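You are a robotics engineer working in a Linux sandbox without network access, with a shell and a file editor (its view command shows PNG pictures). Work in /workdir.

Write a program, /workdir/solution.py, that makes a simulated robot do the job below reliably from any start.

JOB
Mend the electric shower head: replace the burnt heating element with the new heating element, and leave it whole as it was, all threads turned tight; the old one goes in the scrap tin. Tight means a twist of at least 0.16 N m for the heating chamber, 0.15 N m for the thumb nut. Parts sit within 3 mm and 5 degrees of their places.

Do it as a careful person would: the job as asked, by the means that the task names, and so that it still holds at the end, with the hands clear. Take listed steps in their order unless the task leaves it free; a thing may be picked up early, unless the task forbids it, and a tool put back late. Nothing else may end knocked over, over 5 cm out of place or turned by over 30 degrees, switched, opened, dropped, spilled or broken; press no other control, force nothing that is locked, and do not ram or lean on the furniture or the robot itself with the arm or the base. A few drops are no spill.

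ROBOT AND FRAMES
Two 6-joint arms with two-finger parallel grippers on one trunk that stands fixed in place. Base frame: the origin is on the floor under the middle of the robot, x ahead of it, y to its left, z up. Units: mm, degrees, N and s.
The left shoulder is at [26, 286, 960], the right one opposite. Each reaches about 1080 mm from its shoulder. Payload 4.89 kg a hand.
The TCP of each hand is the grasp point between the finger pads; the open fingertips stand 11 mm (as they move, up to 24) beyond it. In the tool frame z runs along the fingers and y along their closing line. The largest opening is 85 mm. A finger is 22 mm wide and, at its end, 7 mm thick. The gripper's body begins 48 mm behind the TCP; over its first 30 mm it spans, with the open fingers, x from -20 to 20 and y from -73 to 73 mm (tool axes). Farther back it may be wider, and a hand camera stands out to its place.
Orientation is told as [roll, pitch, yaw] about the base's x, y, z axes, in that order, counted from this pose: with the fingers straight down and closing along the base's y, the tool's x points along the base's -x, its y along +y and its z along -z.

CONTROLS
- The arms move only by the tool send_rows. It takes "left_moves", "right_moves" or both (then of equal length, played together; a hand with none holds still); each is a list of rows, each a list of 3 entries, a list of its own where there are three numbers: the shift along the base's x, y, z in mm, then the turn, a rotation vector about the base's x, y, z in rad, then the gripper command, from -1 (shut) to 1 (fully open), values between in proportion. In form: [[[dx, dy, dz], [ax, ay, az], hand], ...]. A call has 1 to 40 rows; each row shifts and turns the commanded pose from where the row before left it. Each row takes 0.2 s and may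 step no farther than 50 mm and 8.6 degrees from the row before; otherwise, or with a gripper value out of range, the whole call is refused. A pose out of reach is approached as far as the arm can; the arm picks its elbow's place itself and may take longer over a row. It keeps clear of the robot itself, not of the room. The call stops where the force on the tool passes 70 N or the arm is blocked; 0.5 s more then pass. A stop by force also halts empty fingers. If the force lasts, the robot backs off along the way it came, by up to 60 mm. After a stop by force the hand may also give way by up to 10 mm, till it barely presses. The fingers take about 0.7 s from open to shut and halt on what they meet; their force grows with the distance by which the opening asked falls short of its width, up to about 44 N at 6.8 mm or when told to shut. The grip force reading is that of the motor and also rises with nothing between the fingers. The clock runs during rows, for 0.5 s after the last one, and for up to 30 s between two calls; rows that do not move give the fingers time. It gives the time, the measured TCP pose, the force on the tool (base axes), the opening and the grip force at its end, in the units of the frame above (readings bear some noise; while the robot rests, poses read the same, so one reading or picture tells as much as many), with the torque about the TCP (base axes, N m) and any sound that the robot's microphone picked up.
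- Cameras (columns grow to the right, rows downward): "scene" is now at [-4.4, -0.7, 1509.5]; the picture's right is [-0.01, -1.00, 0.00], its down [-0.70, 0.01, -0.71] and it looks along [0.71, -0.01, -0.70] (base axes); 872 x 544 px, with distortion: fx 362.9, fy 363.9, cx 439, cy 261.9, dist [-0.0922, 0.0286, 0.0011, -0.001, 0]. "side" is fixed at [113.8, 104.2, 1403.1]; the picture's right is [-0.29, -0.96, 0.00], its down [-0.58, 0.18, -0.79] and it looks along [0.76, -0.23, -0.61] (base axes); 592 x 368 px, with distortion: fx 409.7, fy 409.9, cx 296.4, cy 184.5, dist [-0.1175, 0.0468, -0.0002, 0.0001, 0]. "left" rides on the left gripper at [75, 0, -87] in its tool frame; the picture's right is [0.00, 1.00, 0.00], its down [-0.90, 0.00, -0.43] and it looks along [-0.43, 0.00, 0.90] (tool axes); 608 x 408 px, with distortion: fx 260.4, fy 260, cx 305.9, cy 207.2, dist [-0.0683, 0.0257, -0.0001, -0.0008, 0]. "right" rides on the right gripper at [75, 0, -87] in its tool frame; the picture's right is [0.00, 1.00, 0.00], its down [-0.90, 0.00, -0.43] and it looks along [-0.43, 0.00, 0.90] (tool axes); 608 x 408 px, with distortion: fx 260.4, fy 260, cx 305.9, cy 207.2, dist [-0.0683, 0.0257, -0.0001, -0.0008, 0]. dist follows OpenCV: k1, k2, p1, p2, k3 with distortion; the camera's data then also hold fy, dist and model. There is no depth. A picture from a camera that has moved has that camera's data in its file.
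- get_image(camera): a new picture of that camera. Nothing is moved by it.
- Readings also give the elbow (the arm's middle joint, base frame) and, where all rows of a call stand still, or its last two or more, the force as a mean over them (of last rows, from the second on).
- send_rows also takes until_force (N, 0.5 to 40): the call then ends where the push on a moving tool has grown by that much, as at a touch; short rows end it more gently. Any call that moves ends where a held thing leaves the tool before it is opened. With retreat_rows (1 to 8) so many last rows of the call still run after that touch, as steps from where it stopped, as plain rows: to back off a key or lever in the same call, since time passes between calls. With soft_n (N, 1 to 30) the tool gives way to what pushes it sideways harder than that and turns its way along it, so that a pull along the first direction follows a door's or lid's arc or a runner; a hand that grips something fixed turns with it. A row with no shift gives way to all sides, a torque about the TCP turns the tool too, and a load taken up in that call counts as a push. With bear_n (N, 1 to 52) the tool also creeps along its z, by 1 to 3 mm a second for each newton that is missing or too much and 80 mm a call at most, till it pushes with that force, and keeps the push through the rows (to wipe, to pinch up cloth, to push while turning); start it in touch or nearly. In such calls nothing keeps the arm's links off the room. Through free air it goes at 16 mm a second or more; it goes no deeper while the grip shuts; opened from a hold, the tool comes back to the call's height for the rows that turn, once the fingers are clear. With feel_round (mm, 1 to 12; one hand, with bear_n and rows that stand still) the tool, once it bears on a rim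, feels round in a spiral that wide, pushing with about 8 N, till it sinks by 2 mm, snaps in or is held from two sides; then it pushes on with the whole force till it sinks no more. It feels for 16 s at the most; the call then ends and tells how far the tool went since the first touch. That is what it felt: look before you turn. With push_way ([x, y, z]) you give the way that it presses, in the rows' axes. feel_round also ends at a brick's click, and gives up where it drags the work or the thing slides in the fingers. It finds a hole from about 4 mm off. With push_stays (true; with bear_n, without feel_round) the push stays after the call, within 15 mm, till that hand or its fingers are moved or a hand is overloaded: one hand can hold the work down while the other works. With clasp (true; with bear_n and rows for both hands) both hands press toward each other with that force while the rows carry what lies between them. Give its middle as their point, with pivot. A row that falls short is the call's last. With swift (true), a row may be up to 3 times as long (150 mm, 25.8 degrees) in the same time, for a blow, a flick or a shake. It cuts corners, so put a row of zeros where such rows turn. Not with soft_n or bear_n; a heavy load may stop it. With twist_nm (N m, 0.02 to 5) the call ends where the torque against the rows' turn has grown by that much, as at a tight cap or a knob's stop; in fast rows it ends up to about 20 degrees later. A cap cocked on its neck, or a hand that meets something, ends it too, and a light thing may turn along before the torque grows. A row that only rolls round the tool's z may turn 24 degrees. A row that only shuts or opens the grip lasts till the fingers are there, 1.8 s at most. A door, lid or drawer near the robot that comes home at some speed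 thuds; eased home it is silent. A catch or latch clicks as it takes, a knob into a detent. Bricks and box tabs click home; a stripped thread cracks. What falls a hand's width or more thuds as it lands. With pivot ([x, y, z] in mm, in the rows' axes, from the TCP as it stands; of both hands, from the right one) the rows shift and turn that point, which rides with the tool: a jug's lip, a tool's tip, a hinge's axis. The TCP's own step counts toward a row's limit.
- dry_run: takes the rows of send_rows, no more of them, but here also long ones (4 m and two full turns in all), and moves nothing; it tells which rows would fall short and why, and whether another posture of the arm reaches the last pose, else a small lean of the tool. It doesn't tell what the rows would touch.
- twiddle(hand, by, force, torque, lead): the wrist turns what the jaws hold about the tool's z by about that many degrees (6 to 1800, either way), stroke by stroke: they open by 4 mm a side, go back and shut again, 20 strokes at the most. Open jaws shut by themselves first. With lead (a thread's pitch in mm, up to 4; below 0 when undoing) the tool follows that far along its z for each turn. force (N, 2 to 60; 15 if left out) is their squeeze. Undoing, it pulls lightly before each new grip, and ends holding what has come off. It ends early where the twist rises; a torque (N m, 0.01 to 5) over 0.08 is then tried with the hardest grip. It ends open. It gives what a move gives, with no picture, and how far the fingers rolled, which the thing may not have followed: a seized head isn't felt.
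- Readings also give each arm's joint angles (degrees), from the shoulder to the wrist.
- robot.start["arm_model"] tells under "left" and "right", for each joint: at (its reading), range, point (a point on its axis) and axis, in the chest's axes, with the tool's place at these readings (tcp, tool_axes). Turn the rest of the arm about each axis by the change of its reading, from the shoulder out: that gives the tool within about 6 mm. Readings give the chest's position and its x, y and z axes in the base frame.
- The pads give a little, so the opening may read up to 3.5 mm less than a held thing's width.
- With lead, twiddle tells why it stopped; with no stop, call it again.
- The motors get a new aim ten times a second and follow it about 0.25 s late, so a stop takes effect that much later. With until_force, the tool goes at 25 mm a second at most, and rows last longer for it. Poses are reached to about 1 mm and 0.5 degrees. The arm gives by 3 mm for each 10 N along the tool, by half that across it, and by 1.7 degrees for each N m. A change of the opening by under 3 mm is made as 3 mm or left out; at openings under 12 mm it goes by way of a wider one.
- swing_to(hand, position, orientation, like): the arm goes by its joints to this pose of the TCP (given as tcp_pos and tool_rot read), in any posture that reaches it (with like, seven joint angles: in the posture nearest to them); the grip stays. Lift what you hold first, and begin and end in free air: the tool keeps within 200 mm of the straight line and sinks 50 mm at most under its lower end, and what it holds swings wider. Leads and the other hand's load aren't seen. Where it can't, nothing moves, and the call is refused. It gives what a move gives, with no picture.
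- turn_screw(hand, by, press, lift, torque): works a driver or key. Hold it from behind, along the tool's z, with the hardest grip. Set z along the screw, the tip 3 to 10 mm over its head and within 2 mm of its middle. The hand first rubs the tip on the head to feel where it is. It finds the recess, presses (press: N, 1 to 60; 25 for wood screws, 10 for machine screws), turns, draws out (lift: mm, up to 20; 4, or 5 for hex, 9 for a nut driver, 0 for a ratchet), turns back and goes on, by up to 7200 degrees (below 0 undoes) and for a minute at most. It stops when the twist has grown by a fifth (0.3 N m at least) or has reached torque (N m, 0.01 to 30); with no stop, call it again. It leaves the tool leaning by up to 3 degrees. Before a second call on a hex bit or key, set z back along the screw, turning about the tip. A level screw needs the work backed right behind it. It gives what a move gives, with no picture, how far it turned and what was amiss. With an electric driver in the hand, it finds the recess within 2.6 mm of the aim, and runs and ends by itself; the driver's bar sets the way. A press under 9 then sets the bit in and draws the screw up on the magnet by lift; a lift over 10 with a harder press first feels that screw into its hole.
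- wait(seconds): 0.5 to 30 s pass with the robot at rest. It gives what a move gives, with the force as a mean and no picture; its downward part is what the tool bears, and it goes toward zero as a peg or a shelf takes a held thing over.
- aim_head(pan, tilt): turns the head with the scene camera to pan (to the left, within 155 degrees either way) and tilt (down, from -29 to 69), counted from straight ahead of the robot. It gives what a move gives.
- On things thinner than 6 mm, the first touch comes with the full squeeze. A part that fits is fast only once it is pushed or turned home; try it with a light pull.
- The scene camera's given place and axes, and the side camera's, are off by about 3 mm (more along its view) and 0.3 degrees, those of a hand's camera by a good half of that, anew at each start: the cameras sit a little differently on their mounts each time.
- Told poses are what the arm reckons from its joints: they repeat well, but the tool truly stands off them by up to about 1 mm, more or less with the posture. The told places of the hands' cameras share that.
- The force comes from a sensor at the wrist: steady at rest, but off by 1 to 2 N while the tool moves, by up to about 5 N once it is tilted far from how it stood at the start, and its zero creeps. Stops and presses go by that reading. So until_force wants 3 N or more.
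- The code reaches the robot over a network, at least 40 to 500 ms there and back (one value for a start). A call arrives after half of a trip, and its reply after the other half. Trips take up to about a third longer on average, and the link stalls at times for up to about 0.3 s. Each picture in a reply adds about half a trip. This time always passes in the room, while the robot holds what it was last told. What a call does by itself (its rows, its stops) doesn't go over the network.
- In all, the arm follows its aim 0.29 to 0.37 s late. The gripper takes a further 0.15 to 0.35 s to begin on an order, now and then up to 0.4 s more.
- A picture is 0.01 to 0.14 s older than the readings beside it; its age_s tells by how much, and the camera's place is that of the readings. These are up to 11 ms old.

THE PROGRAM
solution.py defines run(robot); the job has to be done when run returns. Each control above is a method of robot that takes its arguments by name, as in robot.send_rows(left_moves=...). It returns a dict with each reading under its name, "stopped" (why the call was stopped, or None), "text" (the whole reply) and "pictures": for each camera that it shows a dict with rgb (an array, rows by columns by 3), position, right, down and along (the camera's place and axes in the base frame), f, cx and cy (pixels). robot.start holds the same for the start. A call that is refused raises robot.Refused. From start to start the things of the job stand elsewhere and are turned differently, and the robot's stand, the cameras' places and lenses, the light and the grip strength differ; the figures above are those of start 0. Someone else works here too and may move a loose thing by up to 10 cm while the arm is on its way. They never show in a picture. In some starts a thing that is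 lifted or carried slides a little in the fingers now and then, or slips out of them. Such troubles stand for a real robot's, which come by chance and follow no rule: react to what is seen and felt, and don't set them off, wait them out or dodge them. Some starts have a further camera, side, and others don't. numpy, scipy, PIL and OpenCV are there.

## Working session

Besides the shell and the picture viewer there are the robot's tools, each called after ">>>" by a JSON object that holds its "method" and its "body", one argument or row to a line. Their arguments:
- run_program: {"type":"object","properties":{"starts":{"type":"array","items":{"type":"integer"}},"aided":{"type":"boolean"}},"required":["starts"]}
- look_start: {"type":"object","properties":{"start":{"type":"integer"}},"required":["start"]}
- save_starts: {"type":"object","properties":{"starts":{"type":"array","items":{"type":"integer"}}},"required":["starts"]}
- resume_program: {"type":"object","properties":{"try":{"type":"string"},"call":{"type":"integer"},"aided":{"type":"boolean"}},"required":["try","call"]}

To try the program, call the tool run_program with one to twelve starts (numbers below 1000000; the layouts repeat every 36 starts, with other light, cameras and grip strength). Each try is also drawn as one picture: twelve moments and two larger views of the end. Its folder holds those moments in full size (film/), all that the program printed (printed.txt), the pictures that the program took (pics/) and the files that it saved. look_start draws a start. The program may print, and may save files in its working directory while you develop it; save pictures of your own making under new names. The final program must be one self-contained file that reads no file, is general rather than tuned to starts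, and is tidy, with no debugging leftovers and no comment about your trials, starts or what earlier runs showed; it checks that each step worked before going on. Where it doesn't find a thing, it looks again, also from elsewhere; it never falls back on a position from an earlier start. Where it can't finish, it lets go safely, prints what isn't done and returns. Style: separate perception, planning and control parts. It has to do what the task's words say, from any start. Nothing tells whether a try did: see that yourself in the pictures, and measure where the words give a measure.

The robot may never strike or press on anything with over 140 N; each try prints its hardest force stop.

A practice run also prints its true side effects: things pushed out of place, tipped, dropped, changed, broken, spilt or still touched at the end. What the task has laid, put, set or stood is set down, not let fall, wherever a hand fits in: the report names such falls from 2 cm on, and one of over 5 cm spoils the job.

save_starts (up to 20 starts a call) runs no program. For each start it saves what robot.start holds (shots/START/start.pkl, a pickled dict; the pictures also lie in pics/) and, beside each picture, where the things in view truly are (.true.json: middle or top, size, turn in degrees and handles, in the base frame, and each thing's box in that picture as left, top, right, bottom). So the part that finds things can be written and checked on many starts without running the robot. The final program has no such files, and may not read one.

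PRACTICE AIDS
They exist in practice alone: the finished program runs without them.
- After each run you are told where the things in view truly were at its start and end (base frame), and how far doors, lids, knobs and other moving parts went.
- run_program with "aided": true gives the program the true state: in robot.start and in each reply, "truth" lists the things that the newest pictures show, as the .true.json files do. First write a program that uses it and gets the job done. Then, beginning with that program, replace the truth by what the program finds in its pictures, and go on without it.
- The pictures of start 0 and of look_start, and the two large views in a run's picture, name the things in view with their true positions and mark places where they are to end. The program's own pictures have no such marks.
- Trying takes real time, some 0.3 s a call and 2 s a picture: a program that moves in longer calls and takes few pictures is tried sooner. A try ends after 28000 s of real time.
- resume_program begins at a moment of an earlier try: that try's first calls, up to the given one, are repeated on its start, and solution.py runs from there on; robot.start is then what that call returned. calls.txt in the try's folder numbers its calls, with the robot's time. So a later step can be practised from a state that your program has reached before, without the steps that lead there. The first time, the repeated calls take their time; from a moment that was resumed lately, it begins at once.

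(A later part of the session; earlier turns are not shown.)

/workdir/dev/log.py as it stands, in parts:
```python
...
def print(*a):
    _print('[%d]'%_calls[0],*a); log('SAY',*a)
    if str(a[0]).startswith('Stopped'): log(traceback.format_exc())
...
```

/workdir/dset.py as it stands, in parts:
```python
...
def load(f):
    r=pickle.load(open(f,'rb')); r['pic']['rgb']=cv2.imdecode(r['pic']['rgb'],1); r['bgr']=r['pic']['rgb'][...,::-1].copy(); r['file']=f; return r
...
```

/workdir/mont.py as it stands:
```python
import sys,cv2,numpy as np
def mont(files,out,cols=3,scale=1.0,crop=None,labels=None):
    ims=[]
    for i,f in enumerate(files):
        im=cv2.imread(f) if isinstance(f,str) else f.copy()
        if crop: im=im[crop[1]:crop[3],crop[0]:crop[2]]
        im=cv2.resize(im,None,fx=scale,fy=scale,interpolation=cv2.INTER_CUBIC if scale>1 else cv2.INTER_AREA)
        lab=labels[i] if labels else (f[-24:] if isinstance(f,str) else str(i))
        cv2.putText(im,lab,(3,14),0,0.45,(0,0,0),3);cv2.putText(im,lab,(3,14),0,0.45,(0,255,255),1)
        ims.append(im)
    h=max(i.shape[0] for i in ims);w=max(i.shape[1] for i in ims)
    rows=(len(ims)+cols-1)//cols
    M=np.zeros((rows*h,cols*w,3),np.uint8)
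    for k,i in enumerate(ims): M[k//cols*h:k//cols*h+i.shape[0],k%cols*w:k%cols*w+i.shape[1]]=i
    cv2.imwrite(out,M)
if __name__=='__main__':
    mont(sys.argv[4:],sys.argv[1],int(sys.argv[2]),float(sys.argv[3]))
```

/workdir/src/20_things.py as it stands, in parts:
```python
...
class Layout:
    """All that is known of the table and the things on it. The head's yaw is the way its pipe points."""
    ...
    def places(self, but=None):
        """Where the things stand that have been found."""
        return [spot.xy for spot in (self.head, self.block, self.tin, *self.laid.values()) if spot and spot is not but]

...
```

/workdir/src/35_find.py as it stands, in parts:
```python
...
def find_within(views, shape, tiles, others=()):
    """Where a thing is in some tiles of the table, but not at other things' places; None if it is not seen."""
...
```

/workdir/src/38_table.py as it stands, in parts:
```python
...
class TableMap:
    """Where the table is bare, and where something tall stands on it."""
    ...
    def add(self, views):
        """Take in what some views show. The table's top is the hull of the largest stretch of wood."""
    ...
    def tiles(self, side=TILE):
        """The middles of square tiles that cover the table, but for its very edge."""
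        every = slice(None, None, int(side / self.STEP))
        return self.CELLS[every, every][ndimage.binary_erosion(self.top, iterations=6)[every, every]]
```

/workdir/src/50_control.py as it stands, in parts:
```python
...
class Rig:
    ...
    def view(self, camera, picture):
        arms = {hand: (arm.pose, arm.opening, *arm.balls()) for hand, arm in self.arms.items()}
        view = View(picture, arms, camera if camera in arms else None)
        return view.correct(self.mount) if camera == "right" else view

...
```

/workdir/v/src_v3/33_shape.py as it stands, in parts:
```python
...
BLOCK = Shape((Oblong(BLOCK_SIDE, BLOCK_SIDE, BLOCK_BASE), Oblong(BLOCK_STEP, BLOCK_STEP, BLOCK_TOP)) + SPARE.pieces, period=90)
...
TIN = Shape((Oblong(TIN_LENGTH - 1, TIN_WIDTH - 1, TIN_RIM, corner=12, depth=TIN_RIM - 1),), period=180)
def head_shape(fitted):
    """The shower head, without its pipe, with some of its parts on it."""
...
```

```bash
cd /workdir; cat src/50_control.py; cat dev/log.py; cat mk.sh
```

```text
# ======================================================================================
# Control
# ======================================================================================

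class Arm:
    """Moves one arm and its fingers, and gives its readings."""
    GIVE = 0.3      # mm for each N along the tool
    SLACK = 1.3     # how far the measured pose may be from the commanded one in free air

    def __init__(self, rig, hand):
        self.rig, self.hand = rig, hand
        self.model = Kinematics(rig.readings, hand)
        self.aim, self.asked = self.pose, self.opening
        self.held_width = None
        self.idle_lift = self.idle_twist = 0.0

    def _reading(self, name):
        return self.rig.readings[f"{self.hand}_{name}"]

    @property
    def pose(self):
        return Pose(np.array(self._reading("tcp_pos"), float), tool_axes(*self._reading("tool_rot")[::-1]))

    @property
    def opening(self):
        return float(self._reading("gripper_width"))

    @property
    def lift(self):
        """The upward force on the tool."""
        return self._reading("wrist_force")[2] - self.idle_lift

    @property
    def twist(self):
        """The torque on the tool about the vertical."""
        return self._reading("ft_torque")[2] - self.idle_twist

    def tare(self):
        """Take the force and torque in free air as zero."""
        self.rest()
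        self.idle_lift, self.idle_twist = self._reading("wrist_force")[2], self._reading("ft_torque")[2]

    def balls(self):
        centres, radii = self.model.balls(self.pose.position, self.pose.axes, self.opening)
        return centres[0], radii

    def send(self, steps, still=0, **options):
        """Run steps of (shift, rotation vector), then rest for some rows. Returns why it stopped, or None."""
        fingers = float(np.clip(self.asked / 42.5 - 1, -1, 1))
        steps = list(steps) + [(np.zeros(3), np.zeros(3))] * still
        for first in range(0, len(steps), 40):
            batch = steps[first:first + 40]
            rows = [[shift.tolist(), rotation.tolist(), fingers] for shift, rotation in batch]
            reply = self.rig.call("send_rows", **{f"{self.hand}_moves": rows}, **options)
            stopped = reply["stopped"] or next((name for name in reply if "out of reach" in name), None)
            self._note(batch, stopped, options)
            if self.held_width and not self._holds(self.held_width):
                self.held_width = None
                raise Setback(f"what the {self.hand} hand held has slipped out")
            if stopped:
                return stopped
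        return None

    def _note(self, steps, stopped, options):
        """Keep track of the commanded pose, which the measured one follows only roughly."""
        start, seen = self.aim, self.pose
        for shift, rotation in steps:
            self.aim = Pose(self.aim.position + shift, Rotation.from_rotvec(rotation).as_matrix() @ self.aim.axes)
        line = self.aim.position - start.position
        if stopped and "row's line" in stopped and line.any():
            self.aim = start.shifted(line * ((seen.position - start.position) @ line) / (line @ line))
        elif stopped or not self.held_width and np.linalg.norm(seen.position - self.aim.position) > self.SLACK:
            self.aim = seen
        elif "bear_n" in options:
            self.aim = self.aim.raised(seen.position[2] - self.GIVE * options["bear_n"] - self.aim.position[2])

    def follow(self, poses, **options):
        steps = [(b.position - a.position, Rotation.from_matrix(b.axes @ a.axes.T).as_rotvec())
                 for a, b in zip([self.aim] + poses, poses)]
        return self.send(steps, **options)

    def move(self, corners, step=45.0):
        """Go through free air along straight lines, pausing at each corner."""
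        poses, here = [], self.aim
        for corner in corners:
            if np.linalg.norm(corner.position - here.position) + 100 * np.abs(corner.axes - here.axes).max() > 0.3:
                poses += ([here] if poses else []) + self.model.glide(here, corner, step)
                here = corner
        stopped = self.follow(poses)
        if not stopped and np.linalg.norm(self.pose.position - here.position) > self.SLACK:
            self.aim = self.pose
            stopped = self.follow(self.model.glide(self.aim, here, step))
        if stopped:
            raise Blocked(f"the {self.hand} hand was stopped on its way")

    def feel(self, goal, force, step=5.0):
        """Go slowly toward a pose, and tell whether something was touched on the way."""
        return bool(self.follow(self.model.glide(self.aim, goal, step), until_force=force))

    def nudge(self, height, step=1.5, still=2):
        """Raise (or lower) the commanded pose, whatever load the tool bears."""
        count = max(int(np.ceil(abs(height) / step)), 1)
        self.send([(UP * height / count, np.zeros(3))] * count, still)

    def ease(self):
        """Rise or sink till the tool hardly pushes or pulls."""
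        for _ in range(5):
            if abs(self.lift) > 2.0:
                self.nudge(1.4 * self.GIVE * self.lift, 3.0, 3)

    def untwist(self):
        """Turn till the tool hardly twists."""
        self.rest()
        for _ in range(8):
            if abs(self.twist) > 0.06:
                self.roll(1.5 * np.sign(self.twist), still=3)

    def tug(self):
        """Pull lightly at what the fingers hold, and tell whether it is fast."""
        start = self.pose.position[2]
        for _ in range(8):
            self.nudge(1.5, still=3)
            if self.lift < -3.5:
                self.ease()
                return True
            if self.pose.position[2] > start + 3.5:
                break
        return False

    def roll(self, degrees, rise=0.0, step=22.0, **options):
        """Turn the upright tool about the vertical, anticlockwise as seen from above. Returns why it stopped, or None."""
        count = max(int(np.ceil(abs(degrees) / step)), 1)
        return self.send([(UP * rise / count, UP * np.radians(degrees) / count)] * count, **options)

    def roll_room(self):
        """How far the upright tool can still turn clockwise (below zero) and anticlockwise."""
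        wrist = self.model.wrist_angle(self.pose)
        return wrist - WRIST_RANGE, wrist + WRIST_RANGE

    def rest(self):
        """Stand still for a moment, so that the force readings are steady."""
        self.send([], still=3)

    def open(self, opening):
        self.asked, self.held_width = min(opening, 85.0), None
        if abs(self.opening - self.asked) > 2:
            self.send([], still=2)

    def grip(self, width, squeeze=0.0):
        """Shut the fingers, and tell whether they hold something of that width."""
        self.asked = squeeze
        self.send([], still=2)
        self.held_width = width if self._holds(width) else None
        return bool(self.held_width)

    def _holds(self, width):
        return max(width - 4.5, self.asked + 1.2) < self.opening < width + 2.5


class Rig:
    """The robot, with its latest readings, its arms and its cameras."""

    def __init__(self, robot):
        self.robot, self.readings = robot, dict(robot.start)
        self.arms = {hand: Arm(self, hand) for hand in ("left", "right")}
        self.mount = np.zeros(6)
        self.heard = ""

    def call(self, control, **arguments):
        reply = getattr(self.robot, control)(**arguments)
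        self.readings.update(reply)
        self.heard += str(reply.get("heard") or "")
        return reply

    def view(self, camera, picture):
        arms = {hand: (arm.pose, arm.opening, *arm.balls()) for hand, arm in self.arms.items()}
        view = View(picture, arms, camera if camera in arms else None)
        return view.correct(self.mount) if camera == "right" else view

    def first_views(self):
        return [self.view(camera, picture) for camera, picture in self.robot.start["pictures"].items()]

    def look(self, camera):
        return self.view(camera, self.call("get_image", camera=camera)["pictures"][camera])

    def face(self, xy):
        """Turn the scene camera toward a place on the table."""
        sight = at(xy, TABLE_Z) - self.robot.start["pictures"]["scene"]["position"]
        self.call("aim_head", pan=bearing(sight), tilt=min(bearing((np.hypot(*sight[:2]), -sight[2])), 65.0))

# ---------------- dev: logging and data set ----------------
import pickle, sys, traceback, time
_n=[0]
_out=open('log.txt','w',buffering=1); _print=print
def log(*a): _print(*a,file=_out)
def print(*a):
    _print('[%d]'%_calls[0],*a); log('SAY',*a)
    if str(a[0]).startswith('Stopped'): log(traceback.format_exc())
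_init=Bench.__init__; _job=[]
def _keep(self,robot): _job.append(self); _init(self,robot)
Bench.__init__=_keep
def _where():
    f=sys._getframe(2); names=[]; part=''
    while f:
        s=f.f_locals.get('self')
        if type(s).__name__=='Repair' and f.f_code.co_name not in('run','go','<lambda>','persist','bring','look','pose_over','views_of'):
            names.append(f.f_code.co_name)
        p=f.f_locals.get('part')
        if isinstance(p,Part): part=p.name.split()[-1 if 'element' not in p.name else 0]+':'
        f=f.f_back
    return part+'/'.join(names[::-1])
_call=Rig.call; _last_truth={}; _calls=[0]
def _logged(self,control,**a):
    r=_call(self,control,**a); _calls[0]+=1
    h='left' if 'left_moves' in a else 'right'
    if control=='send_rows':
        rows=a[h+'_moves']; d=np.sum([x[0] for x in rows],0); w=np.degrees(np.sum([x[1] for x in rows],0))
        o=' '.join('%s=%s'%(k[:4],v) for k,v in a.items() if 'moves' not in k)
        st=r['stopped'] or ''
        st='TOUCH' if 'changed by as much' in st else 'TWIST' if 'torque grew' in st else st and 'STOP '+st[:230]
        s='%3d %.0f %s %s n%d %s %s g%.0f %s > p%s y%.0f F%s T%.2f w%.1f %s %s'%(_calls[0],r['time'],_where(),h[0].upper(),len(rows),'d%s'%d.round(1).tolist() if np.abs(d).max()>.05 else '','w%s'%w.round().astype(int).tolist() if np.abs(w).max()>.5 else '',(rows[-1][2]+1)*42.5,o,r[h+'_tcp_pos'],r[h+'_tool_rot'][2],r[h+'_wrist_force'],r[h+'_ft_torque'][2],r[h+'_gripper_width'],'HEARD '+str(r['heard']) if r.get('heard') else '',st)
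        log(' '.join(s.replace(', ',',').split()))
        odd=[k for k in r if not k.startswith(('time','left_','right_','chest','head','text','stopped','pictures','truth','heard','right joints','left joints'))]
        if odd: log('      ODD',{k:r[k] for k in odd})
    return r
Rig.call=_logged
_view=Rig.view; _truth={}
def _saved(self,camera,picture):
    v=_view(self,camera,picture); truth=self.readings.get('truth') or []
    v.truth={t['name']:t for t in truth}; _n[0]+=1; _truth.update(v.truth)
    job=_job[-1]
    L=job.layout; where=_where()
    rec=dict(camera=camera,where=where,pic={**picture,'rgb':cv2.imencode('.png',picture['rgb'])[1]},truth=v.truth,mount=self.mount,
        arms={h:(a.pose.position,a.pose.axes,a.opening,*a.balls()) for h,a in self.arms.items()},
        fitted=[p.name for p in L.fitted],laid={p.name:s.xy for p,s in L.laid.items()},held=job.grasp and job.grasp.part.name,foot=job.grasp and job.grasp.foot,
        head=L.head and (L.head.xy,L.head.yaw),block=L.block and (L.block.xy,L.block.yaw),tin=L.tin and (L.tin.xy,L.tin.yaw),hold=bool(job.left.held_width))
    pickle.dump(rec,open('d%03d.pkl'%_n[0],'wb'))
    line=''
    for name,t in v.truth.items():
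        c=np.array(t.get('centre',t.get('top')),float); old=_last_truth.get(name)
        if job.grasp and name==job.grasp.part.name:
            p=self.arms['right'].pose; line+=' | HELD foot %s tilt %s spin %s'%(((c-p.position)@p.axes+[0,0,job.grasp.part.height/2]).round(1).tolist(),t.get('tilt'),round(wrap(t.get('yaw',0)-p.yaw)))
        elif old is not None and (np.abs(old[0]-c)[:2 if 'tin' in name else 3].max()>1.5 or abs((old[1] or 0)-(t.get('tilt') or 0))>2):
            line+=' | NOW %s %s tilt %s yaw %s'%(name,c.tolist(),t.get('tilt'),t.get('yaw'))
        _last_truth[name]=(c,t.get('tilt'))
    log(('%3d PIC d%03d %s %s%s'%(_calls[0],_n[0],camera,where,line)).replace(', ',','))
    return v
Rig.view=_saved
def _fmt(x):
    if isinstance(x,Spot):
        best=min(_truth.values(),key=lambda t:distance(t.get('centre',t.get('top')),x.xy),default=None)
        return 'Spot(%.1f,%.1f,%.1f)'%(*x.xy,x.yaw)+(' true %s %s %s'%(best['name'],best.get('centre',best.get('top'))[:2],best.get('yaw')) if best else '')
    if isinstance(x,Grasp): return 'foot%s'%x.foot.round(1).tolist()
    if isinstance(x,tuple): return ' '.join(_fmt(y) for y in x)
    if isinstance(x,np.ndarray): return str(x.round(4).tolist())
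    return '%.1f'%x if isinstance(x,float) else str(x)
_depth=[0]
def _spy(name):
    f=globals()[name]
    def g(*a,**k):
        t=time.process_time(); _depth[0]+=1
        try: r=f(*a,**k)
        finally: _depth[0]-=1
        if not _depth[0]: log(('    = %s %s (%.1fs)'%(name,_fmt(r),time.process_time()-t)).replace(', ',','))
        return r
    globals()[name]=g
for _name in ('find_near','find_within','find_head','calibrate','find_held','find_seated','lies_in_tin'): _spy(_name)
#!/bin/bash
# mk.sh [dev files...]
cd /workdir; cat src/*.py > solution.py; for f in "$@"; do cat dev/$f.py >> solution.py; done; python3 -m py_compile solution.py && wc -l solution.py
```

```bash
cd /workdir; cat src/60_job.py
```

```text
# ======================================================================================
# The job
# ======================================================================================

class Bench:
    """The robot at its table: it gets the hands about, and keeps track of where the things are."""
    LEFT_REST = Pose.upright((450, 420), 1080, 0)
    OVERVIEW = 305.0    # height of the TCP over the table at which the hand passes over everything
    HOVER = 42.0        # height of the TCP over a thing that is looked at

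    def __init__(self, robot):
        self.rig = Rig(robot)
        self.left, self.right = self.rig.arms["left"], self.rig.arms["right"]
        self.layout = Layout(TableMap())
        self.planner = Planner(self.layout, self.rig.arms)
        self.grasp = None

    # ---- getting about ----

    def go(self, goal):
        """Take the right hand, with what it holds, through free air to a pose."""
        corners = self.planner.route(self.right, goal, self.grasp)
        if corners is None:
            raise Blocked("the right hand has no free way")
        self.right.move(corners, 32.0 if self.grasp else 45.0)

    def rise(self, height, step=15.0):
        """Take the right hand straight up to a height over the table."""
        self.right.move([self.right.aim.at_least(TABLE_Z + height)], step)

    def foot_height(self):
        """Of the held part, over the table."""
        return self.right.pose.point(self.grasp.foot)[2] - TABLE_Z

    def hold_head(self):
        """Take the head by its pipe, while the right hand's camera watches from above."""
        left, head = self.left, self.layout.head
        left.open(PIPE_OPENING)
        pose, corners = self.planner.way_to_pipe()
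        left.move(corners)
        before = copy(head)
        seen = self.see_head(self.look())
        pose = pose.turned(UP, head.yaw - before.yaw, before.pose.position).shifted(at(head.xy - before.xy, 0))
        if not seen or left.feel(pose, 12.0) or not left.grip(2 * PIPE_RADIUS):
            self.release_head()
            self.seek_head()
            raise Setback("the shower head's pipe was not where it had been")

    def release_head(self):
        """Let go of the pipe, and take the left hand out of the way."""
        left = self.left
        if left.held_width or left.opening < PIPE_OPENING:
            left.open(PIPE_OPENING)
        if left.pose.position[2] < TABLE_Z + STUD_TOP + HEADROOM:
            left.move([stand_off(left.aim)], 15.0)
        left.move(self.planner.route(left, self.LEFT_REST, wanted=35.0) or [self.LEFT_REST])

    # ---- looking ----

    def look(self):
        """A view from the right hand. It also tells how a held part sits in the fingers."""
        view = self.rig.look("right")
        if self.grasp:
            self.grasp = find_held(view, self.grasp) or self.grasp
            return view.past(self.grasp)
        return view

    def views_of(self, xy, sides):
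        """Views of a place from above, from one side after another."""
        for side in sides:
            pose = self.planner.lookout(xy, side, self.grasp)
            if pose and self.planner.route(self.right, pose, self.grasp):
                self.go(pose)
                yield self.look()

    def seek(self, name, near, find):
        """Look for a thing round a place, and then all over the table; find(view, tiles) gives its spot or None."""
        tiles = self.layout.table.tiles()
        elsewhere = sorted(self.layout.table.tiles(4 * TILE), key=lambda xy: distance(xy, near))
        for count, xy in enumerate([near, near] + elsewhere):
            if count == 1:
                self.release_head()
            for view in self.views_of(xy, ((0, 100, -100), (180, 50, -50), (0,))[min(count, 2)]):
                spot = find(view, tiles[np.linalg.norm(tiles - xy, axis=1) < (150 if count == 0 else 220)])
                if spot:
                    return spot
        raise Failure(f"the {name} is nowhere to be seen")

    def seek_thing(self, name, shape, spot):
        others = self.layout.places(but=spot)
        spot.move_to(self.seek(name, spot.xy, lambda view, tiles: find_within([view], shape, tiles, others)))

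    def seek_head(self):
        head, fitted = self.layout.head, self.layout.fitted
        head.move_to(self.seek("shower head", head.xy, lambda view, tiles: find_head(view, tiles, fitted)))

    def see_head(self, view):
        """Correct the head's place, and tell whether it is seen there."""
        seen = find_near(view, with_pipe(self.layout.fitted), self.layout.head)
        if seen:
            self.layout.head.move_to(seen)
        return bool(seen)

    def hover(self, name, shape, spot, pose_over):
        """Bring the right hand over a thing and see just where it is. If it has been moved, follow it."""
        for attempt in range(5):
            self.go(pose_over(attempt))
            seen = find_near(self.look(), shape, spot)
            if not seen:
                self.seek_thing(name, shape, spot)
            elif spot.move_to(seen) < 5.0:
                return
        raise Setback(f"the {name} was not seen from close by")

    def survey(self):
        """Find the table and the things on it."""
        layout, table = self.layout, self.layout.table
        views = self.rig.first_views()
        table.add(views)
        head = find_within(views, head_shape(layout.fitted), table.tiles())
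        middle = head.xy if head else table.tiles().mean(0)
        outward = self.planner.outward(middle)
        self.left.move([self.LEFT_REST])
        self.right.move([Pose.upright(middle - 130 * heading(outward), TABLE_Z + self.OVERVIEW, outward)])
        self.rig.face(middle)
        views += [self.rig.look("scene"), self.look()]
        table.add(views[-2:])
        layout.head = find_within(views, head_shape(layout.fitted), table.tiles()) or Spot(middle)
        layout.block = find_within(views, BLOCK, table.tiles(), layout.places()) or Spot(middle)
        layout.tin = find_within(views, TIN, table.tiles(), layout.places()) or Spot(middle)
        layout.map_clutter()
        self.seek_head()
        self.measure_head()
        self.seek_thing("spare element", BLOCK, layout.block)
        self.seek_thing("scrap tin", TIN, layout.tin)
        layout.map_clutter()

    def measure_head(self):
        """Look at the head from all round, which also tells how the camera sits on the hand."""
        layout, head, views = self.layout, self.layout.head, []
        middle = self.planner.outward(head.xy) - 10
        for height, side in ((220, -45), (220, 135), (160, 45), (160, -135)):
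            self.go(Pose.upright(head.xy, TABLE_Z + height, middle + side))
            views.append(self.look())
        layout.table.add(views)
        views = [view for view in views if self.see_head(view)]
        if len(views) < 3:
            raise Setback("the shower head was not seen from all round")
        spot, self.rig.mount = calibrate(views, head, layout.fitted)
        head.move_to(spot)

    def see_in_tin(self):
        """Whether something lies in the scrap tin, as seen from where the hand is or else from other sides."""
        tin = self.layout.tin
        for view in chain([self.look()], self.views_of(tin.xy, (0, 60, -60))):
            seen = find_near(view, TIN, tin)
            if seen and lies_in_tin(view, seen):
                return True
        return False

    def locate(self, part):
        """Find a part that has got away below the right hand."""
        layout, spot = self.layout, Spot(self.right.pose.position[:2])
        if distance(spot.xy, layout.head.xy) < 30 and find_seated(self.look(), layout.head, part) is not None:
            layout.fitted.append(part)
        elif part is NEW and distance(spot.xy, layout.block.xy) < 30 and find_near(self.look(), SPARE, layout.block):
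            layout.in_block.append(part)
        elif part is OLD and distance(spot.xy, layout.tin.xy) < 150 and self.see_in_tin():
            layout.in_tin.append(part)
        else:
            self.seek_thing(part.name, SHAPES[part], spot)
            layout.laid[part] = spot


class Repair(Bench):
    """Takes the shower head apart, swaps the element and builds the head up again."""
    TRIES = 6
    SPOTS_CLOSE_BY = sorted(grid((0, 0), 1.8, 1.8, 0.9).reshape(-1, 2), key=np.linalg.norm)[:21]

    def run(self):
        outer = (NUT, SEAL, FACE, SIEVE, CHAMBER)
        steps = ([("take off", part, self.lay_aside) for part in outer]
                 + [("scrap", OLD, self.scrap), ("plug in", NEW, self.plug_in)]
                 + [("put back", part, self.put_on) for part in reversed(outer)])
        try:
            self.persist(self.survey)
            while steps:
                self.persist(self.bring, *steps[0][1:])
                steps.pop(0)
        except Exception as error:
            print(f"Stopped: {error}. Not done: " + ", ".join(f"{verb} the {part.name}" for verb, part, _ in steps) + ".")
        self.withdraw()

    def persist(self, step, *arguments):
        """Do a step, and after a setback do it afresh."""
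        setback = None
        for _ in range(self.TRIES):
            try:
                if setback:
                    self.get_clear(isinstance(setback, Blocked))
                return step(*arguments)
            except Setback as error:
                print(f"Setback: {error}.")
                setback = error
        raise Failure(setback)

    def get_clear(self, blocked):
        """Lift the right hand clear, with a part only if that is loose. If a way was blocked, clear the left hand away."""
        right = self.right
        if self.grasp and (not right.held_width or self.grasp.part in self.layout.fitted):
            right.open(self.grasp.part.width + 16)
            self.grasp = None
        self.rise(self.layout.tallest + HEADROOM + (self.grasp.foot[2] if self.grasp else self.HOVER))
        if blocked:
            self.release_head()

    def withdraw(self):
        """Put down what is still held, and take both hands clear."""
        with suppress(Exception):
            self.get_clear(False)
            if self.grasp:
                self.lay_aside(self.grasp.part)
        with suppress(Exception):
            if self.right.held_width:
                self.right.feel(self.right.aim.raised(-self.foot_height() - 5), 4.0)
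                self.let_go(self.layout.tallest)
        with suppress(Exception):
            self.release_head()
        with suppress(Exception):
            self.rise(220.0)

    def bring(self, part, deliver):
        """Take a part from wherever it is, and deliver it."""
        layout = self.layout
        if not self.grasp and not layout.has(part):
            self.locate(part)
        if part in layout.fitted:
            self.take_off(part)
        elif part in layout.laid or part in layout.in_block:
            self.pick_up(part)
        if self.grasp:
            deliver(part)

    # ---- taking and letting go ----

    def close_on(self, part, spot, height):
        """Go down round a part that stands so high over a spot, and take it."""
        right = self.right
        if right.feel(Grasp.centred(part).upright(spot.xy, height, right.aim.yaw), 8.0):
            raise Setback(f"the fingers met something over the {part.name}")
        if not right.grip(part.width, part.squeeze):
            right.open(part.width + 16)
            raise Setback(f"the fingers missed the {part.name}")
        self.grasp = Grasp.taken(part, right.pose, spot, height)

    def let_go(self, top):
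        """Open the fingers, and rise over a height."""
        self.right.open(self.grasp.part.width + 16)
        self.grasp = None
        self.rise(top + self.HOVER, 20.0)

    # ---- at the table ----

    def over_part(self, part, spot, shape, height):
        """Bring the open right hand over a part that stands so high over a spot, turned so that it can go down round it."""
        def poses_at(yaw):
            lifts = (0, 20, part.height + 10 + self.HOVER - part.hang)
            return [Grasp.centred(part).upright(spot.xy, height + lift, yaw) for lift in lifts]

        def pose_over(attempt):
            yaw, room = self.planner.best_yaw(poses_at, self.right.opening, but=(part,), prefer=self.right.aim.yaw + 30 * attempt)
            if room < 12 and self.left.held_width:
                self.release_head()
                return pose_over(attempt)
            return poses_at(yaw)[-1]

        self.hover(part.name, shape, spot, pose_over)

    def lay_aside(self, part):
        spot = self.planner.resting_place(self.grasp)
        self.go(self.grasp.upright(spot.xy, HEADROOM + 4, spot.yaw))
        self.look()
        if not self.right.feel(self.grasp.upright(spot.xy, -9, spot.yaw), 3.5, 2.5) or self.foot_height() > 9:
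            raise Setback(f"the {part.name} did not meet the table")
        spot = self.layout.laid[part] = Spot(spot.xy, spot.yaw + self.grasp.spin)
        self.let_go(part.height + 10)
        if not find_near(self.look(), SHAPES[part], spot):
            self.seek_thing(part.name, SHAPES[part], spot)

    def pick_up(self, part):
        """Take a part from the table or, the spare element, from its block."""
        layout, right = self.layout, self.right
        spare = part in layout.in_block
        spot, shape, height = (layout.block, BLOCK, ELEMENT_IN_BLOCK) if spare else (layout.laid[part], SHAPES[part], 0.0)
        right.open(part.width + 24)
        self.over_part(part, spot, shape, height)
        self.close_on(part, spot, height)
        layout.take(part)
        self.rise(height + HEADROOM + part.hang, 6.0)
        if spare:
            self.rise(height + 54 + part.hang)
            slot = find_near(self.look(), SLOT, spot) or spot
            self.grasp.spin = slot.yaw - right.pose.yaw

    def scrap(self, part):
        right, tin = self.right, self.layout.tin
        self.hover("scrap tin", TIN, tin, lambda attempt: self.planner.tin_pose(self.grasp).raised(70 + 15 * attempt))
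        pose = self.planner.tin_pose(self.grasp)
        self.go(pose.raised(70))
        right.move([pose.raised(14)], 15.0)
        right.feel(pose.raised(-12), 3.5, 2.0)
        self.let_go(right.aim.position[2] - TABLE_Z + 40)
        if not self.see_in_tin():
            raise Setback(f"the {part.name} was not seen in the scrap tin")
        self.layout.in_tin.append(part)

    # ---- at the head ----

    def over_head(self, part, yaws=None, prefer=None):
        """Have the left hand hold the head, and bring the right one over it, turned so that it can go down to a part's seat."""
        layout, newly_held = self.layout, not self.left.held_width

        def pose_over(yaws, prefer):
            grasp = self.grasp or Grasp.centred(part)
            over = layout.head_top + (HEADROOM if self.grasp else self.HOVER - part.hang)
            yaw, _ = self.planner.best_yaw(lambda yaw: [grasp.upright(layout.head.xy, height, yaw) for height in (over, part.seat)],
                                           part.width + 18, but=PARTS, yaws=yaws, prefer=prefer)
            return grasp.upright(layout.head.xy, over, yaw)

        if newly_held:
            self.go(pose_over(layout.head.yaw + np.array([90.0, -90.0]), None))
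            self.hold_head()
        self.go(pose_over(yaws, prefer))
        view = self.look()
        if newly_held or FACE not in layout.fitted:     # the face has too much play to tell a small shift by
            self.see_head(view)

    def take_off(self, part):
        """Free a part from the head and lift it clear."""
        layout = self.layout
        self.right.open(part.width + 18)
        self.over_head(part)
        if part.pitch:
            self.unscrew(part)
        else:
            self.close_on(part, layout.head, part.seat)
        layout.take(part)
        self.right.nudge(12.0, 2.0, 0)
        self.rise(layout.head_top + HEADROOM + self.grasp.foot[2], 12.0)

    def regrip(self, part, rise, clockwise):
        """Open, turn the wrist as far as it goes one way, and take a part again that stands so high over its seat."""
        right = self.right
        right.open(part.width + 14)
        self.grasp = None
        right.roll(right.roll_room()[0 if clockwise else 1])
        right.tare()
        self.close_on(part, self.layout.head, part.seat + rise)

    def unscrew(self, part):
        right, rise = self.right, 0.0
        for stroke in range(part.strokes):
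            self.regrip(part, min(rise, part.thread), clockwise=True)
            if stroke == 0:
                right.roll(30.0, step=5.0)
            turn_by = right.roll_room()[1]
            right.roll(turn_by, part.pitch * turn_by / 360, 18.0)
            rise += part.pitch * turn_by / 360
            if rise > part.thread - 1.5 * part.pitch and not right.tug():
                return
        raise Setback(f"the {part.name} did not come off its thread")

    def lower_into_place(self, yaw, rim, has_gone_in):
        """Lower the held part past a rim till it rests, there and at spots close by, till has_gone_in(count of tries)."""
        right, part, head = self.right, self.grasp.part, self.layout.head
        right.tare()
        if right.feel(self.grasp.upright(head.xy, rim + 10, yaw), 6.0):
            raise Setback(f"the {part.name} met something over its place")
        for count, offset in enumerate(self.SPOTS_CLOSE_BY):
            right.move([self.grasp.upright(head.xy + offset, rim + 5, yaw)], 12.0)
            right.feel(self.grasp.upright(head.xy + offset, part.seat + part.thread - 9, yaw), 4.0, 2.5)
            if has_gone_in(count):
                return
            right.nudge(4.0, 4.0, 0)
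        raise Setback(f"the {part.name} did not go into its place")

    def leave_fitted(self, part):
        """Let go of a part on the head, and see that it does not stand proud."""
        self.let_go(self.layout.head_top)
        rise = find_seated(self.look(), self.layout.head, part)
        if rise is not None and rise > 3.5:
            raise Setback(f"the {part.name} was not down on its seat")

    def plug_in(self, part):
        """The element's blade goes into a slot that runs along the pipe."""
        right, head = self.right, self.layout.head
        self.over_head(part, head.yaw - self.grasp.spin + np.array([0.0, 180.0]))
        yaw = right.aim.yaw + wrap(head.yaw - self.grasp.spin - right.aim.yaw, 180)
        self.lower_into_place(yaw, SOCKET_TOP, lambda count: self.foot_height() < SOCKET_TOP - 4 or self.wind_in(21 + 14 * (count // 2)))
        self.rig.heard = ""
        for _ in range(16):
            right.nudge(-1.5, still=3)
            if right.lift > (20.0 if "snap" in self.rig.heard else 32.0):
                break
        right.ease()
        if "snap" not in self.rig.heard and not right.tug():
            raise Setback(f"the {part.name} did not snap in")
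        self.layout.fitted.append(part)
        self.leave_fitted(part)

    def wind_in(self, reach):
        """Turn the element to and fro on the socket's rim, with a light push, and tell whether its blade drops in."""
        right, start, turned = self.right, self.foot_height(), 0
        least, most = right.roll_room()
        for goal in (*range(-7, -min(reach, 91) - 1, -7), *range(0, min(reach, 91) + 1, 7)):
            if least < goal < most:
                right.roll(goal - turned, step=1.2 if abs(goal - turned) < 10 else 4.0, bear_n=5.0)
                turned = goal
            if self.foot_height() < start - 3.0:
                right.untwist()
                return True
        return False

    def put_on(self, part):
        layout, right = self.layout, self.right
        rim = {CHAMBER: RING_TOP, FACE: STUD_TOP - FACE_ROOF, NUT: STUD_TOP + 3}.get(part, STUD_TOP)
        if part.pitch:
            self.over_head(part, [self.planner.turned_back(layout.head.xy)])
            self.lower_into_place(right.aim.yaw, rim, lambda _: self.catch_thread(part))
        else:
            self.over_head(part, prefer=layout.head.yaw - self.grasp.spin)
            self.lower_into_place(right.aim.yaw, rim, lambda _: self.foot_height() < (rim + part.seat) / 2)
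        layout.fitted.append(part)
        if part.pitch:
            self.screw_on(part)
        self.leave_fitted(part)

    def catch_thread(self, part):
        """Turn a part clockwise with a light push, and tell whether its thread has taken."""
        self.right.roll(self.right.roll_room()[0], step=part.pace, bear_n=4.0, twist_nm=0.11)
        return self.right.tug()

    def screw_on(self, part):
        right, rise = self.right, part.thread - part.pitch * WRIST_RANGE / 180
        for _ in range(part.strokes):
            self.regrip(part, max(rise, 0.0), clockwise=False)
            turn_by = right.roll_room()[0]
            if right.roll(turn_by, part.pitch * turn_by / 360, part.pace, twist_nm=0.11) and self.tighten(part):
                return
            rise += part.pitch * turn_by / 360
        raise Setback(f"the {part.name} did not come tight")

    def tighten(self, part):
        """Turn on in small steps, and tell whether the twist has come well over what is asked for."""
        right, most = self.right, 0.0
        for count in range(60):
            if right.roll_room()[0] > -3:
                self.regrip(part, 0.0, clockwise=False)
            right.roll(-3.0, still=3)
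            most = max(most, right.twist)
            slipping = right.twist < most - 0.07
            if most > part.twist or slipping and most > part.least_twist + 0.07:
                return True
            if count > 10 and most < 0.08:
                return False
        return most > part.least_twist + 0.03


def run(robot):
    Repair(robot).run()
```

```bash
cd /workdir; ls runs | tail -15; ls runs/020_start8; cat runs/020_start8/printed.txt; cat runs/020_start8/calls.txt; cat runs/020_start8/log.txt; ls -la --time-style=full-iso runs/020_start8
```

```text
016_start7
016_start8
016_start9
020_start108
020_start11
020_start13
020_start145
020_start17
020_start18
020_start19
020_start20
020_start27
020_start34
020_start6
020_start8
calls.txt
d001.pkl
d002.pkl
d003.pkl
d004.pkl
d005.pkl
d006.pkl
film
film.png
log.txt
pics
printed.txt
solution.py
1 7.2 s send_rows
2 8.9 s send_rows
3 10.1 s aim_head
4 10.2 s get_image
5 10.4 s get_image
  0 PIC d001 scene survey
  0 PIC d002 right survey
  0 PIC d003 left survey
  0 PIC d004 side survey
    = find_within Spot(678.8,-120.9,-0.5) true spray face [678.0,-121.0] -104.0 (5.0s)
1 7 survey L n6 d[-117.3,220.9,-39.2] g85 > p[450.1,420.3,1080.0] y0 F[0.2,-0.5,0.6] T0.00 w85.3
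2 9 survey R n5 d[-93.3,147.5,-70.4] w[0,0,26] g85 > p[561.9,-177.5,1044.5] y26 F[-0.1,-0.1,-0.4] T0.01 w85.3
  4 PIC d005 scene survey
  5 PIC d006 right survey
    = find_within Spot(679.5,-121.4,-0.2) true spray face [678.0,-121.0] -104.0 (8.0s)
    = find_within Spot(622.1,107.6,39.3) true new heating element [625.0,110.0] -51.0 (5.4s)
total 4916
drwxr-xr-x  4 agent agent    4096 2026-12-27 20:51:02.224292784 +0000 .
drwxr-xr-x 42 agent agent    4096 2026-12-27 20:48:55.792287452 +0000 ..
-rw-r--r--  1 agent agent      92 1970-01-01 00:00:00.000000000 +0000 calls.txt
-rw-r--r--  1 agent agent  875961 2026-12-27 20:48:41.252286838 +0000 d001.pkl
-rw-r--r--  1 agent agent  429771 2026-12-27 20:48:41.336459044 +0000 d002.pkl
-rw-r--r--  1 agent agent  409452 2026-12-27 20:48:41.423096346 +0000 d003.pkl
-rw-r--r--  1 agent agent  409466 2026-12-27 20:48:41.488546333 +0000 d004.pkl
-rw-r--r--  1 agent agent  869536 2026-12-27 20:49:11.490258752 +0000 d005.pkl
-rw-r--r--  1 agent agent  413929 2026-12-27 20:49:12.104607201 +0000 d006.pkl
drwxr-xr-x  2 agent agent    4096 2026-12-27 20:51:02.164292782 +0000 film
-rw-r--r--  1 agent agent 1498979 1970-01-01 00:00:00.000000000 +0000 film.png
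-rw-r--r--  1 agent agent     628 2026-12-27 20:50:31.876291504 +0000 log.txt
drwxr-xr-x  2 agent agent    4096 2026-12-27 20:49:11.946423888 +0000 pics
-rw-r--r--  1 agent agent       0 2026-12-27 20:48:38.548286724 +0000 printed.txt
-rw-r--r--  1 agent agent   90927 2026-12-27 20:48:38.207477936 +0000 solution.py
```

```bash
cd /workdir; head -50 runs/020_start13/log.txt | cut -c1-220
```

```text
  0 PIC d001 scene survey
  0 PIC d002 right survey
  0 PIC d003 left survey
  0 PIC d004 side survey
    = find_within Spot(774.2,-139.3,-0.0) true spray face [770.0,-133.0] -29.0 (4.9s)
1 7 survey L n6 d[-81.8,243.1,21.9] g85 > p[450.0,419.6,1080.0] y0 F[-0.2,-0.7,0.1] T0.00 w85.2
2 10 survey R n4 d[99.9,112.4,17.4] w[0,0,22] g85 > p[653.0,-187.7,1045.1] y21 F[-0.4,0.1,0.4] T0.01 w85.2
  4 PIC d005 scene survey
  5 PIC d006 right survey
    = find_within Spot(770.7,-133.2,-0.0) true spray face [770.0,-133.0] -29.0 (7.2s)
    = find_within Spot(633.0,116.9,18.0) true new heating element [632.0,117.0] -72.0 (5.2s)
    = find_within Spot(1022.3,-228.6,-55.7) true scrap tin [1021.0,-224.0] -55.0 (5.1s)
6 32 survey/seek_head/seek R n5 d[89.7,42.5,-85.0] w[0,0,1] g85 > p[742.7,-145.5,960.2] y22 F[0.3,-0.3,0.5] T-0.01 w85.2
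  7 PIC d007 right survey/seek_head/seek
    = find_head None (0.9s)
8 38 survey/seek_head/seek R n15 d[43.7,-14.2,0.0] w[0,0,100] g85 > p[786.9,-158.5,959.8] y122 F[-0.8,-0.5,0.0] T0.01 w85.2
  9 PIC d008 right survey/seek_head/seek
    = find_head Spot(770.0,-133.7,151.2) true spray face [770.0,-133.0] -29.0 (0.8s)
10 45 survey/measure_head R n21 d[-16.6,25.0,0.0] w[0,0,-155] g85 > p[770.0,-133.6,959.6] y-33 F[0.3,-0.2,0.5] T0.01 w85.2
 11 PIC d009 right survey/measure_head
12 51 survey/measure_head R n22 w[0,0,180] g85 > p[769.9,-133.8,959.4] y147 F[0.0,-0.1,0.2] T0.00 w85.2
 13 PIC d010 right survey/measure_head
14 55 survey/measure_head R n11 d[0.0,0.0,-60.0] w[0,0,-90] g85 > p[770.1,-133.9,899.7] y57 F[-0.1,0.0,0.7] T0.01 w85.2
 15 PIC d011 right survey/measure_head
16 61 survey/measure_head R n22 w[0,0,-180] g85 > p[770.0,-134.1,899.8] y-123 F[-0.1,0.0,0.5] T0.02 w85.2
 17 PIC d012 right survey/measure_head
    = find_near Spot(770.7,-133.1,151.3) true spray face [770.0,-133.0] -29.0 (0.1s)
    = find_near Spot(769.9,-133.8,151.1) true spray face [770.0,-133.0] -29.0 (0.1s)
    = find_near Spot(769.9,-132.7,151.3) true spray face [770.0,-133.0] -29.0 (0.1s)
    = find_near Spot(770.7,-133.8,151.1) true spray face [770.0,-133.0] -29.0 (0.1s)
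    = calibrate Spot(770.3,-133.3,151.1) true spray face [770.0,-133.0] -29.0 [0.63,-0.8691,0.0518,-0.0015,-0.002,0.0005] (0.2s)
18 67 survey/seek_thing/seek R n23 d[-158.9,230.1,60.0] w[0,0,166] g85 > p[610.6,96.8,958.2] y43 F[-0.3,-0.5,0.5] T0.01 w85.2
19 68 survey/seek_thing/seek R n1 d[0.5,-0.4,1.8] g85 > p[610.6,96.5,960.7] y43 F[-0.3,-0.2,0.2] T-0.01 w85.2
 20 PIC d013 right survey/seek_thing/seek
    = find_within Spot(632.3,117.1,17.6) true new heating element [632.0,117.0] -72.0 (0.7s)
21 73 survey/seek_thing/seek R n12 d[264.1,-354.3,0.0] w[0,0,-32] g85 > p[875.9,-258.1,959.9] y11 F[-0.3,-0.2,0.0] T0.01 w85.2
 22 PIC d014 right survey/seek_thing/seek
    = find_within Spot(1021.9,-227.2,-55.6) true scrap tin [1021.0,-224.0] -55.0 (0.5s)
23 76 nut:take_off R n2 g43 > p[875.8,-257.7,960.3] y11 F[-0.1,-0.5,-0.1] T0.00 w43.2
24 79 nut:take_off/over_head R n9 d[-104.9,124.5,-58.0] w[0,0,50] g43 > p[770.3,-133.3,902.2] y61 F[0.0,0.3,0.0] T0.00 w43.2
25 82 nut:take_off/over_head/hold_head L n2 g40 > p[450.4,419.6,1079.9] y0 F[-0.8,-0.6,0.2] T0.01 w40.4
26 88 nut:take_off/over_head/hold_head L n16 d[179.7,-475.8,-183.1] w[-13,-48,-26] g40 > p[629.7,-56.4,896.3] y-29 F[0.2,1.6,2.5] T-0.15 w40.4
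 27 PIC d015 right nut:take_off/over_head/hold_head
    = find_near Spot(770.2,-133.5,151.2) true spray face [770.0,-133.0] -29.0 (0.1s)
28 95 nut:take_off/over_head/hold_head L n28 d[58.4,-32.6,-120.2] g40 unti=12.0 > p[687.8,-89.4,775.3] y-29 F[0.2,1.1,4.2] T-0.10 w40.4
29 97 nut:take_off/over_head/hold_head L n2 g0 > p[687.9,-89.2,775.5] y-29 F[0.2,1.9,4.3] T-0.06 w21.1
30 98 nut:take_off/over_head R n1 d[-0.1,-0.2,0.0] g43 > p[770.0,-132.8,902.4] y61 F[-0.4,-0.6,0.4] T0.01 w43.2
 31 PIC d016 right nut:take_off/over_head
    = find_near Spot(770.2,-134.0,151.5) true spray face [770.0,-133.0] -28.0 (0.0s)
32 100 nut:take_off/unscrew/regrip R n2 g39 > p[770.0,-132.8,902.4] y61 F[-0.5,-0.2,0.3] T0.00 w39.1
```

```bash
cd /workdir; free -m; cat /sys/fs/cgroup/memory.max /sys/fs/cgroup/memory.peak /sys/fs/cgroup/memory.events 2>/dev/null; nproc; cat lib.py ds.py dset.py; cat t_sv.py; for r in runs/020_start*; do echo $r; ls -l --time-style=full-iso $r/d006.pkl $r/d007.pkl 2>/dev/null | awk '{print $7}' | tr '\n' ' '; echo; done
```

```text
               total        used        free      shared  buff/cache   available
Mem:            3984         359        3372          13         479        3625
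Swap:              0           0           0
2
import glob
exec(''.join(open(f).read() for f in sorted(glob.glob('/workdir/src/*.py'))))
import pickle,json,glob,numpy as np
def start(s):
    st=pickle.load(open(f'shots/{s}/start.pkl','rb')); T={}
    for f in glob.glob(f'shots/{s}/pics/*.true.json'):
        for t in json.load(open(f))['things']:
            T.setdefault(t['name'],{}).update(t)
    for t in T.values(): t['xy']=np.array(t.get('centre',t.get('top'))[:2])
    return st,T
import pickle, glob, cv2, numpy as np, os
def load(f):
    r=pickle.load(open(f,'rb')); r['pic']['rgb']=cv2.imdecode(r['pic']['rgb'],1); r['bgr']=r['pic']['rgb'][...,::-1].copy(); r['file']=f; return r
def files(run): return sorted(glob.glob('runs/%s*/d*.pkl'%run))
def view(r,L=None):
    import lib
    L=L or lib
    arms={h:(L.Pose(a[0],a[1]),a[2],a[3],a[4]) for h,a in r['arms'].items()}
    return L.View(r['pic'],arms,r['camera'] if r['camera'] in arms else None)
def crop(r,v,point,half,size=360):
    u=v.project(np.array(point,float)); s=size/2/half
    M=np.array([[s,0,size/2-s*u[0]],[0,s,size/2-s*u[1]]])
    return cv2.warpAffine(r['bgr'],M,(size,size),flags=cv2.INTER_CUBIC),M
import sys,time,ds,glob,os
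from lib import *
from mont import mont
def views(st):
    arms={}
    for h in('left','right'):
        p=np.array(st[h+'_tcp_pos']);R=tool_axes(*st[h+'_tool_rot'][::-1]);w=st[h+'_gripper_width']
        c,r=Kinematics(st,h).balls(p,R,w); arms[h]=(Pose(p,R),w,c[0],r)
    return [View(st['pictures'][c],arms,c if c in arms else None) for c in('scene','left','right')]
STARTS=sorted(int(s) for s in os.listdir('shots'))
if __name__=='__main__':
  ims=[];lab=[];H=[]
  for s in STARTS:
    st,T=ds.start(s); V=views(st); M=TableMap()
    for v in V: M.add(v)
    M.outline()
    M.sort_out([(T[n]['xy'],r) for n,r in(('spray face',125),('spares block',65),('scrap tin',100)) if n in T])
    im=np.dstack([M.bare*90+M.top*60,np.clip(M.room,0,255),M.top*0]).astype(np.uint8)
    for x,y,r,t in M.clutter: im[int((x-200)/5),int((y+1150)/5),2]=255 if t>900 else 130
    ims.append(im[::-1,::-1]); lab.append(str(s))
    for v in V:
        P=np.insert(grid(T['spray face']['xy'],150,150,10).reshape(-1,2),2,740,axis=1); u=v.project(P); ok=v.read(v.map('clear'),u)>.99
        if ok.sum()>200:
            hsv=cv2.cvtColor(v.read(v.rgb,u)[ok][None].astype(np.float32),cv2.COLOR_RGB2HSV)[0]; H.append([s,*np.median(hsv,0),v.read(v.map('wood'),u)[ok].mean()])
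  mont(ims,'v/a.png',8,.6,labels=lab)
  H=np.array(H); print(np.percentile(H[:,1:],[0,2,10,50,90,98,100],axis=0).round(2)); print(H[np.argsort(H[:,4])[:8]].round(2))
runs/020_start108
20:48:37.170446494 20:50:23.603788031 
runs/020_start11
20:49:12.559359296 20:50:59.155377450 
runs/020_start13
20:49:08.552287990 20:50:53.764292427 
runs/020_start145
20:48:37.170446494 20:50:22.407139955 
runs/020_start17
20:49:12.123724905 20:51:05.700292931 
runs/020_start18
20:49:29.055840235 20:51:06.327390389 
runs/020_start19
20:49:36.352063234 20:51:12.523414451 
runs/020_start20
20:48:33.920907410 20:50:06.906635828 
runs/020_start27
20:49:33.647256629 20:51:16.184747380 
runs/020_start34
20:49:37.419586568 20:51:17.830339147 
runs/020_start6
20:48:36.864465645 20:50:12.119376137 
runs/020_start8
20:49:12.104607201 
```

View /workdir/runs/020_start13/film.png

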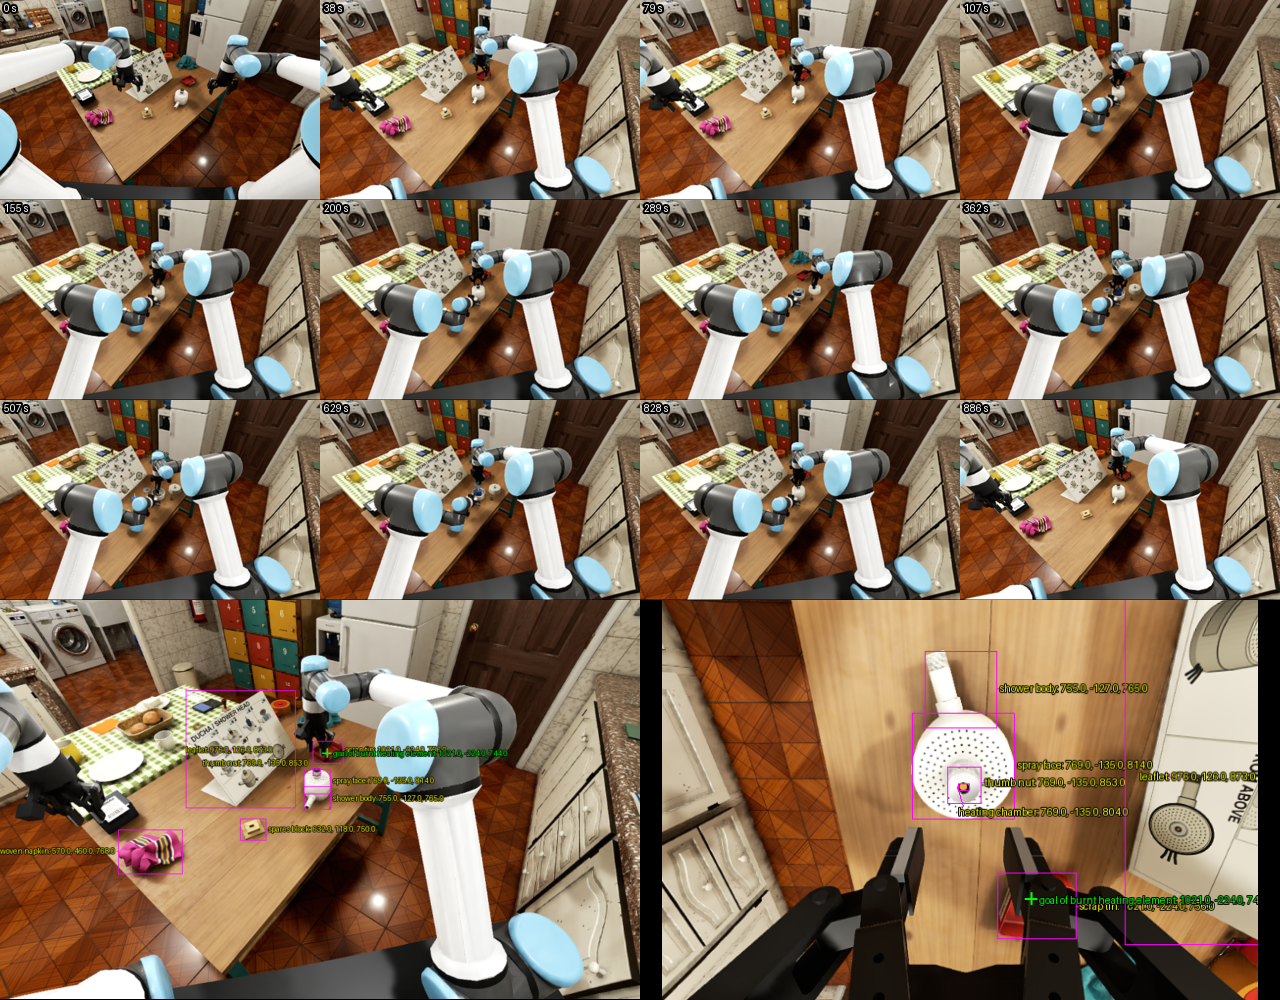

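```bash
cd /workdir; cat > t_mem.py <<'E'
import resource,time,dset,sys
from lib import *
import lib
rs=[dset.load('runs/020_start8/d%03d.pkl'%i) for i in range(1,7)]
V=[dset.view(r) for r in rs]
def m(t): print(t,resource.getrusage(resource.RUSAGE_SELF).ru_maxrss//1024,'MB',round(time.process_time(),1))
m('loaded')
L=Layout(TableMap()); L.table.add(V); m('table'); T=L.table.tiles(); print(len(T))
L.head=find_within(V,head_shape(L.fitted),T); m('head')
L.block=find_within(V,BLOCK,T,L.places()); m('block')
L.tin=find_within(V,TIN,T,L.places()); m('tin')
E
python3 t_mem.py
```

```text
loaded 136 MB 0.8
table 180 MB 1.0
252
head 222 MB 7.9
block 222 MB 12.2
tin 769 MB 16.7
```

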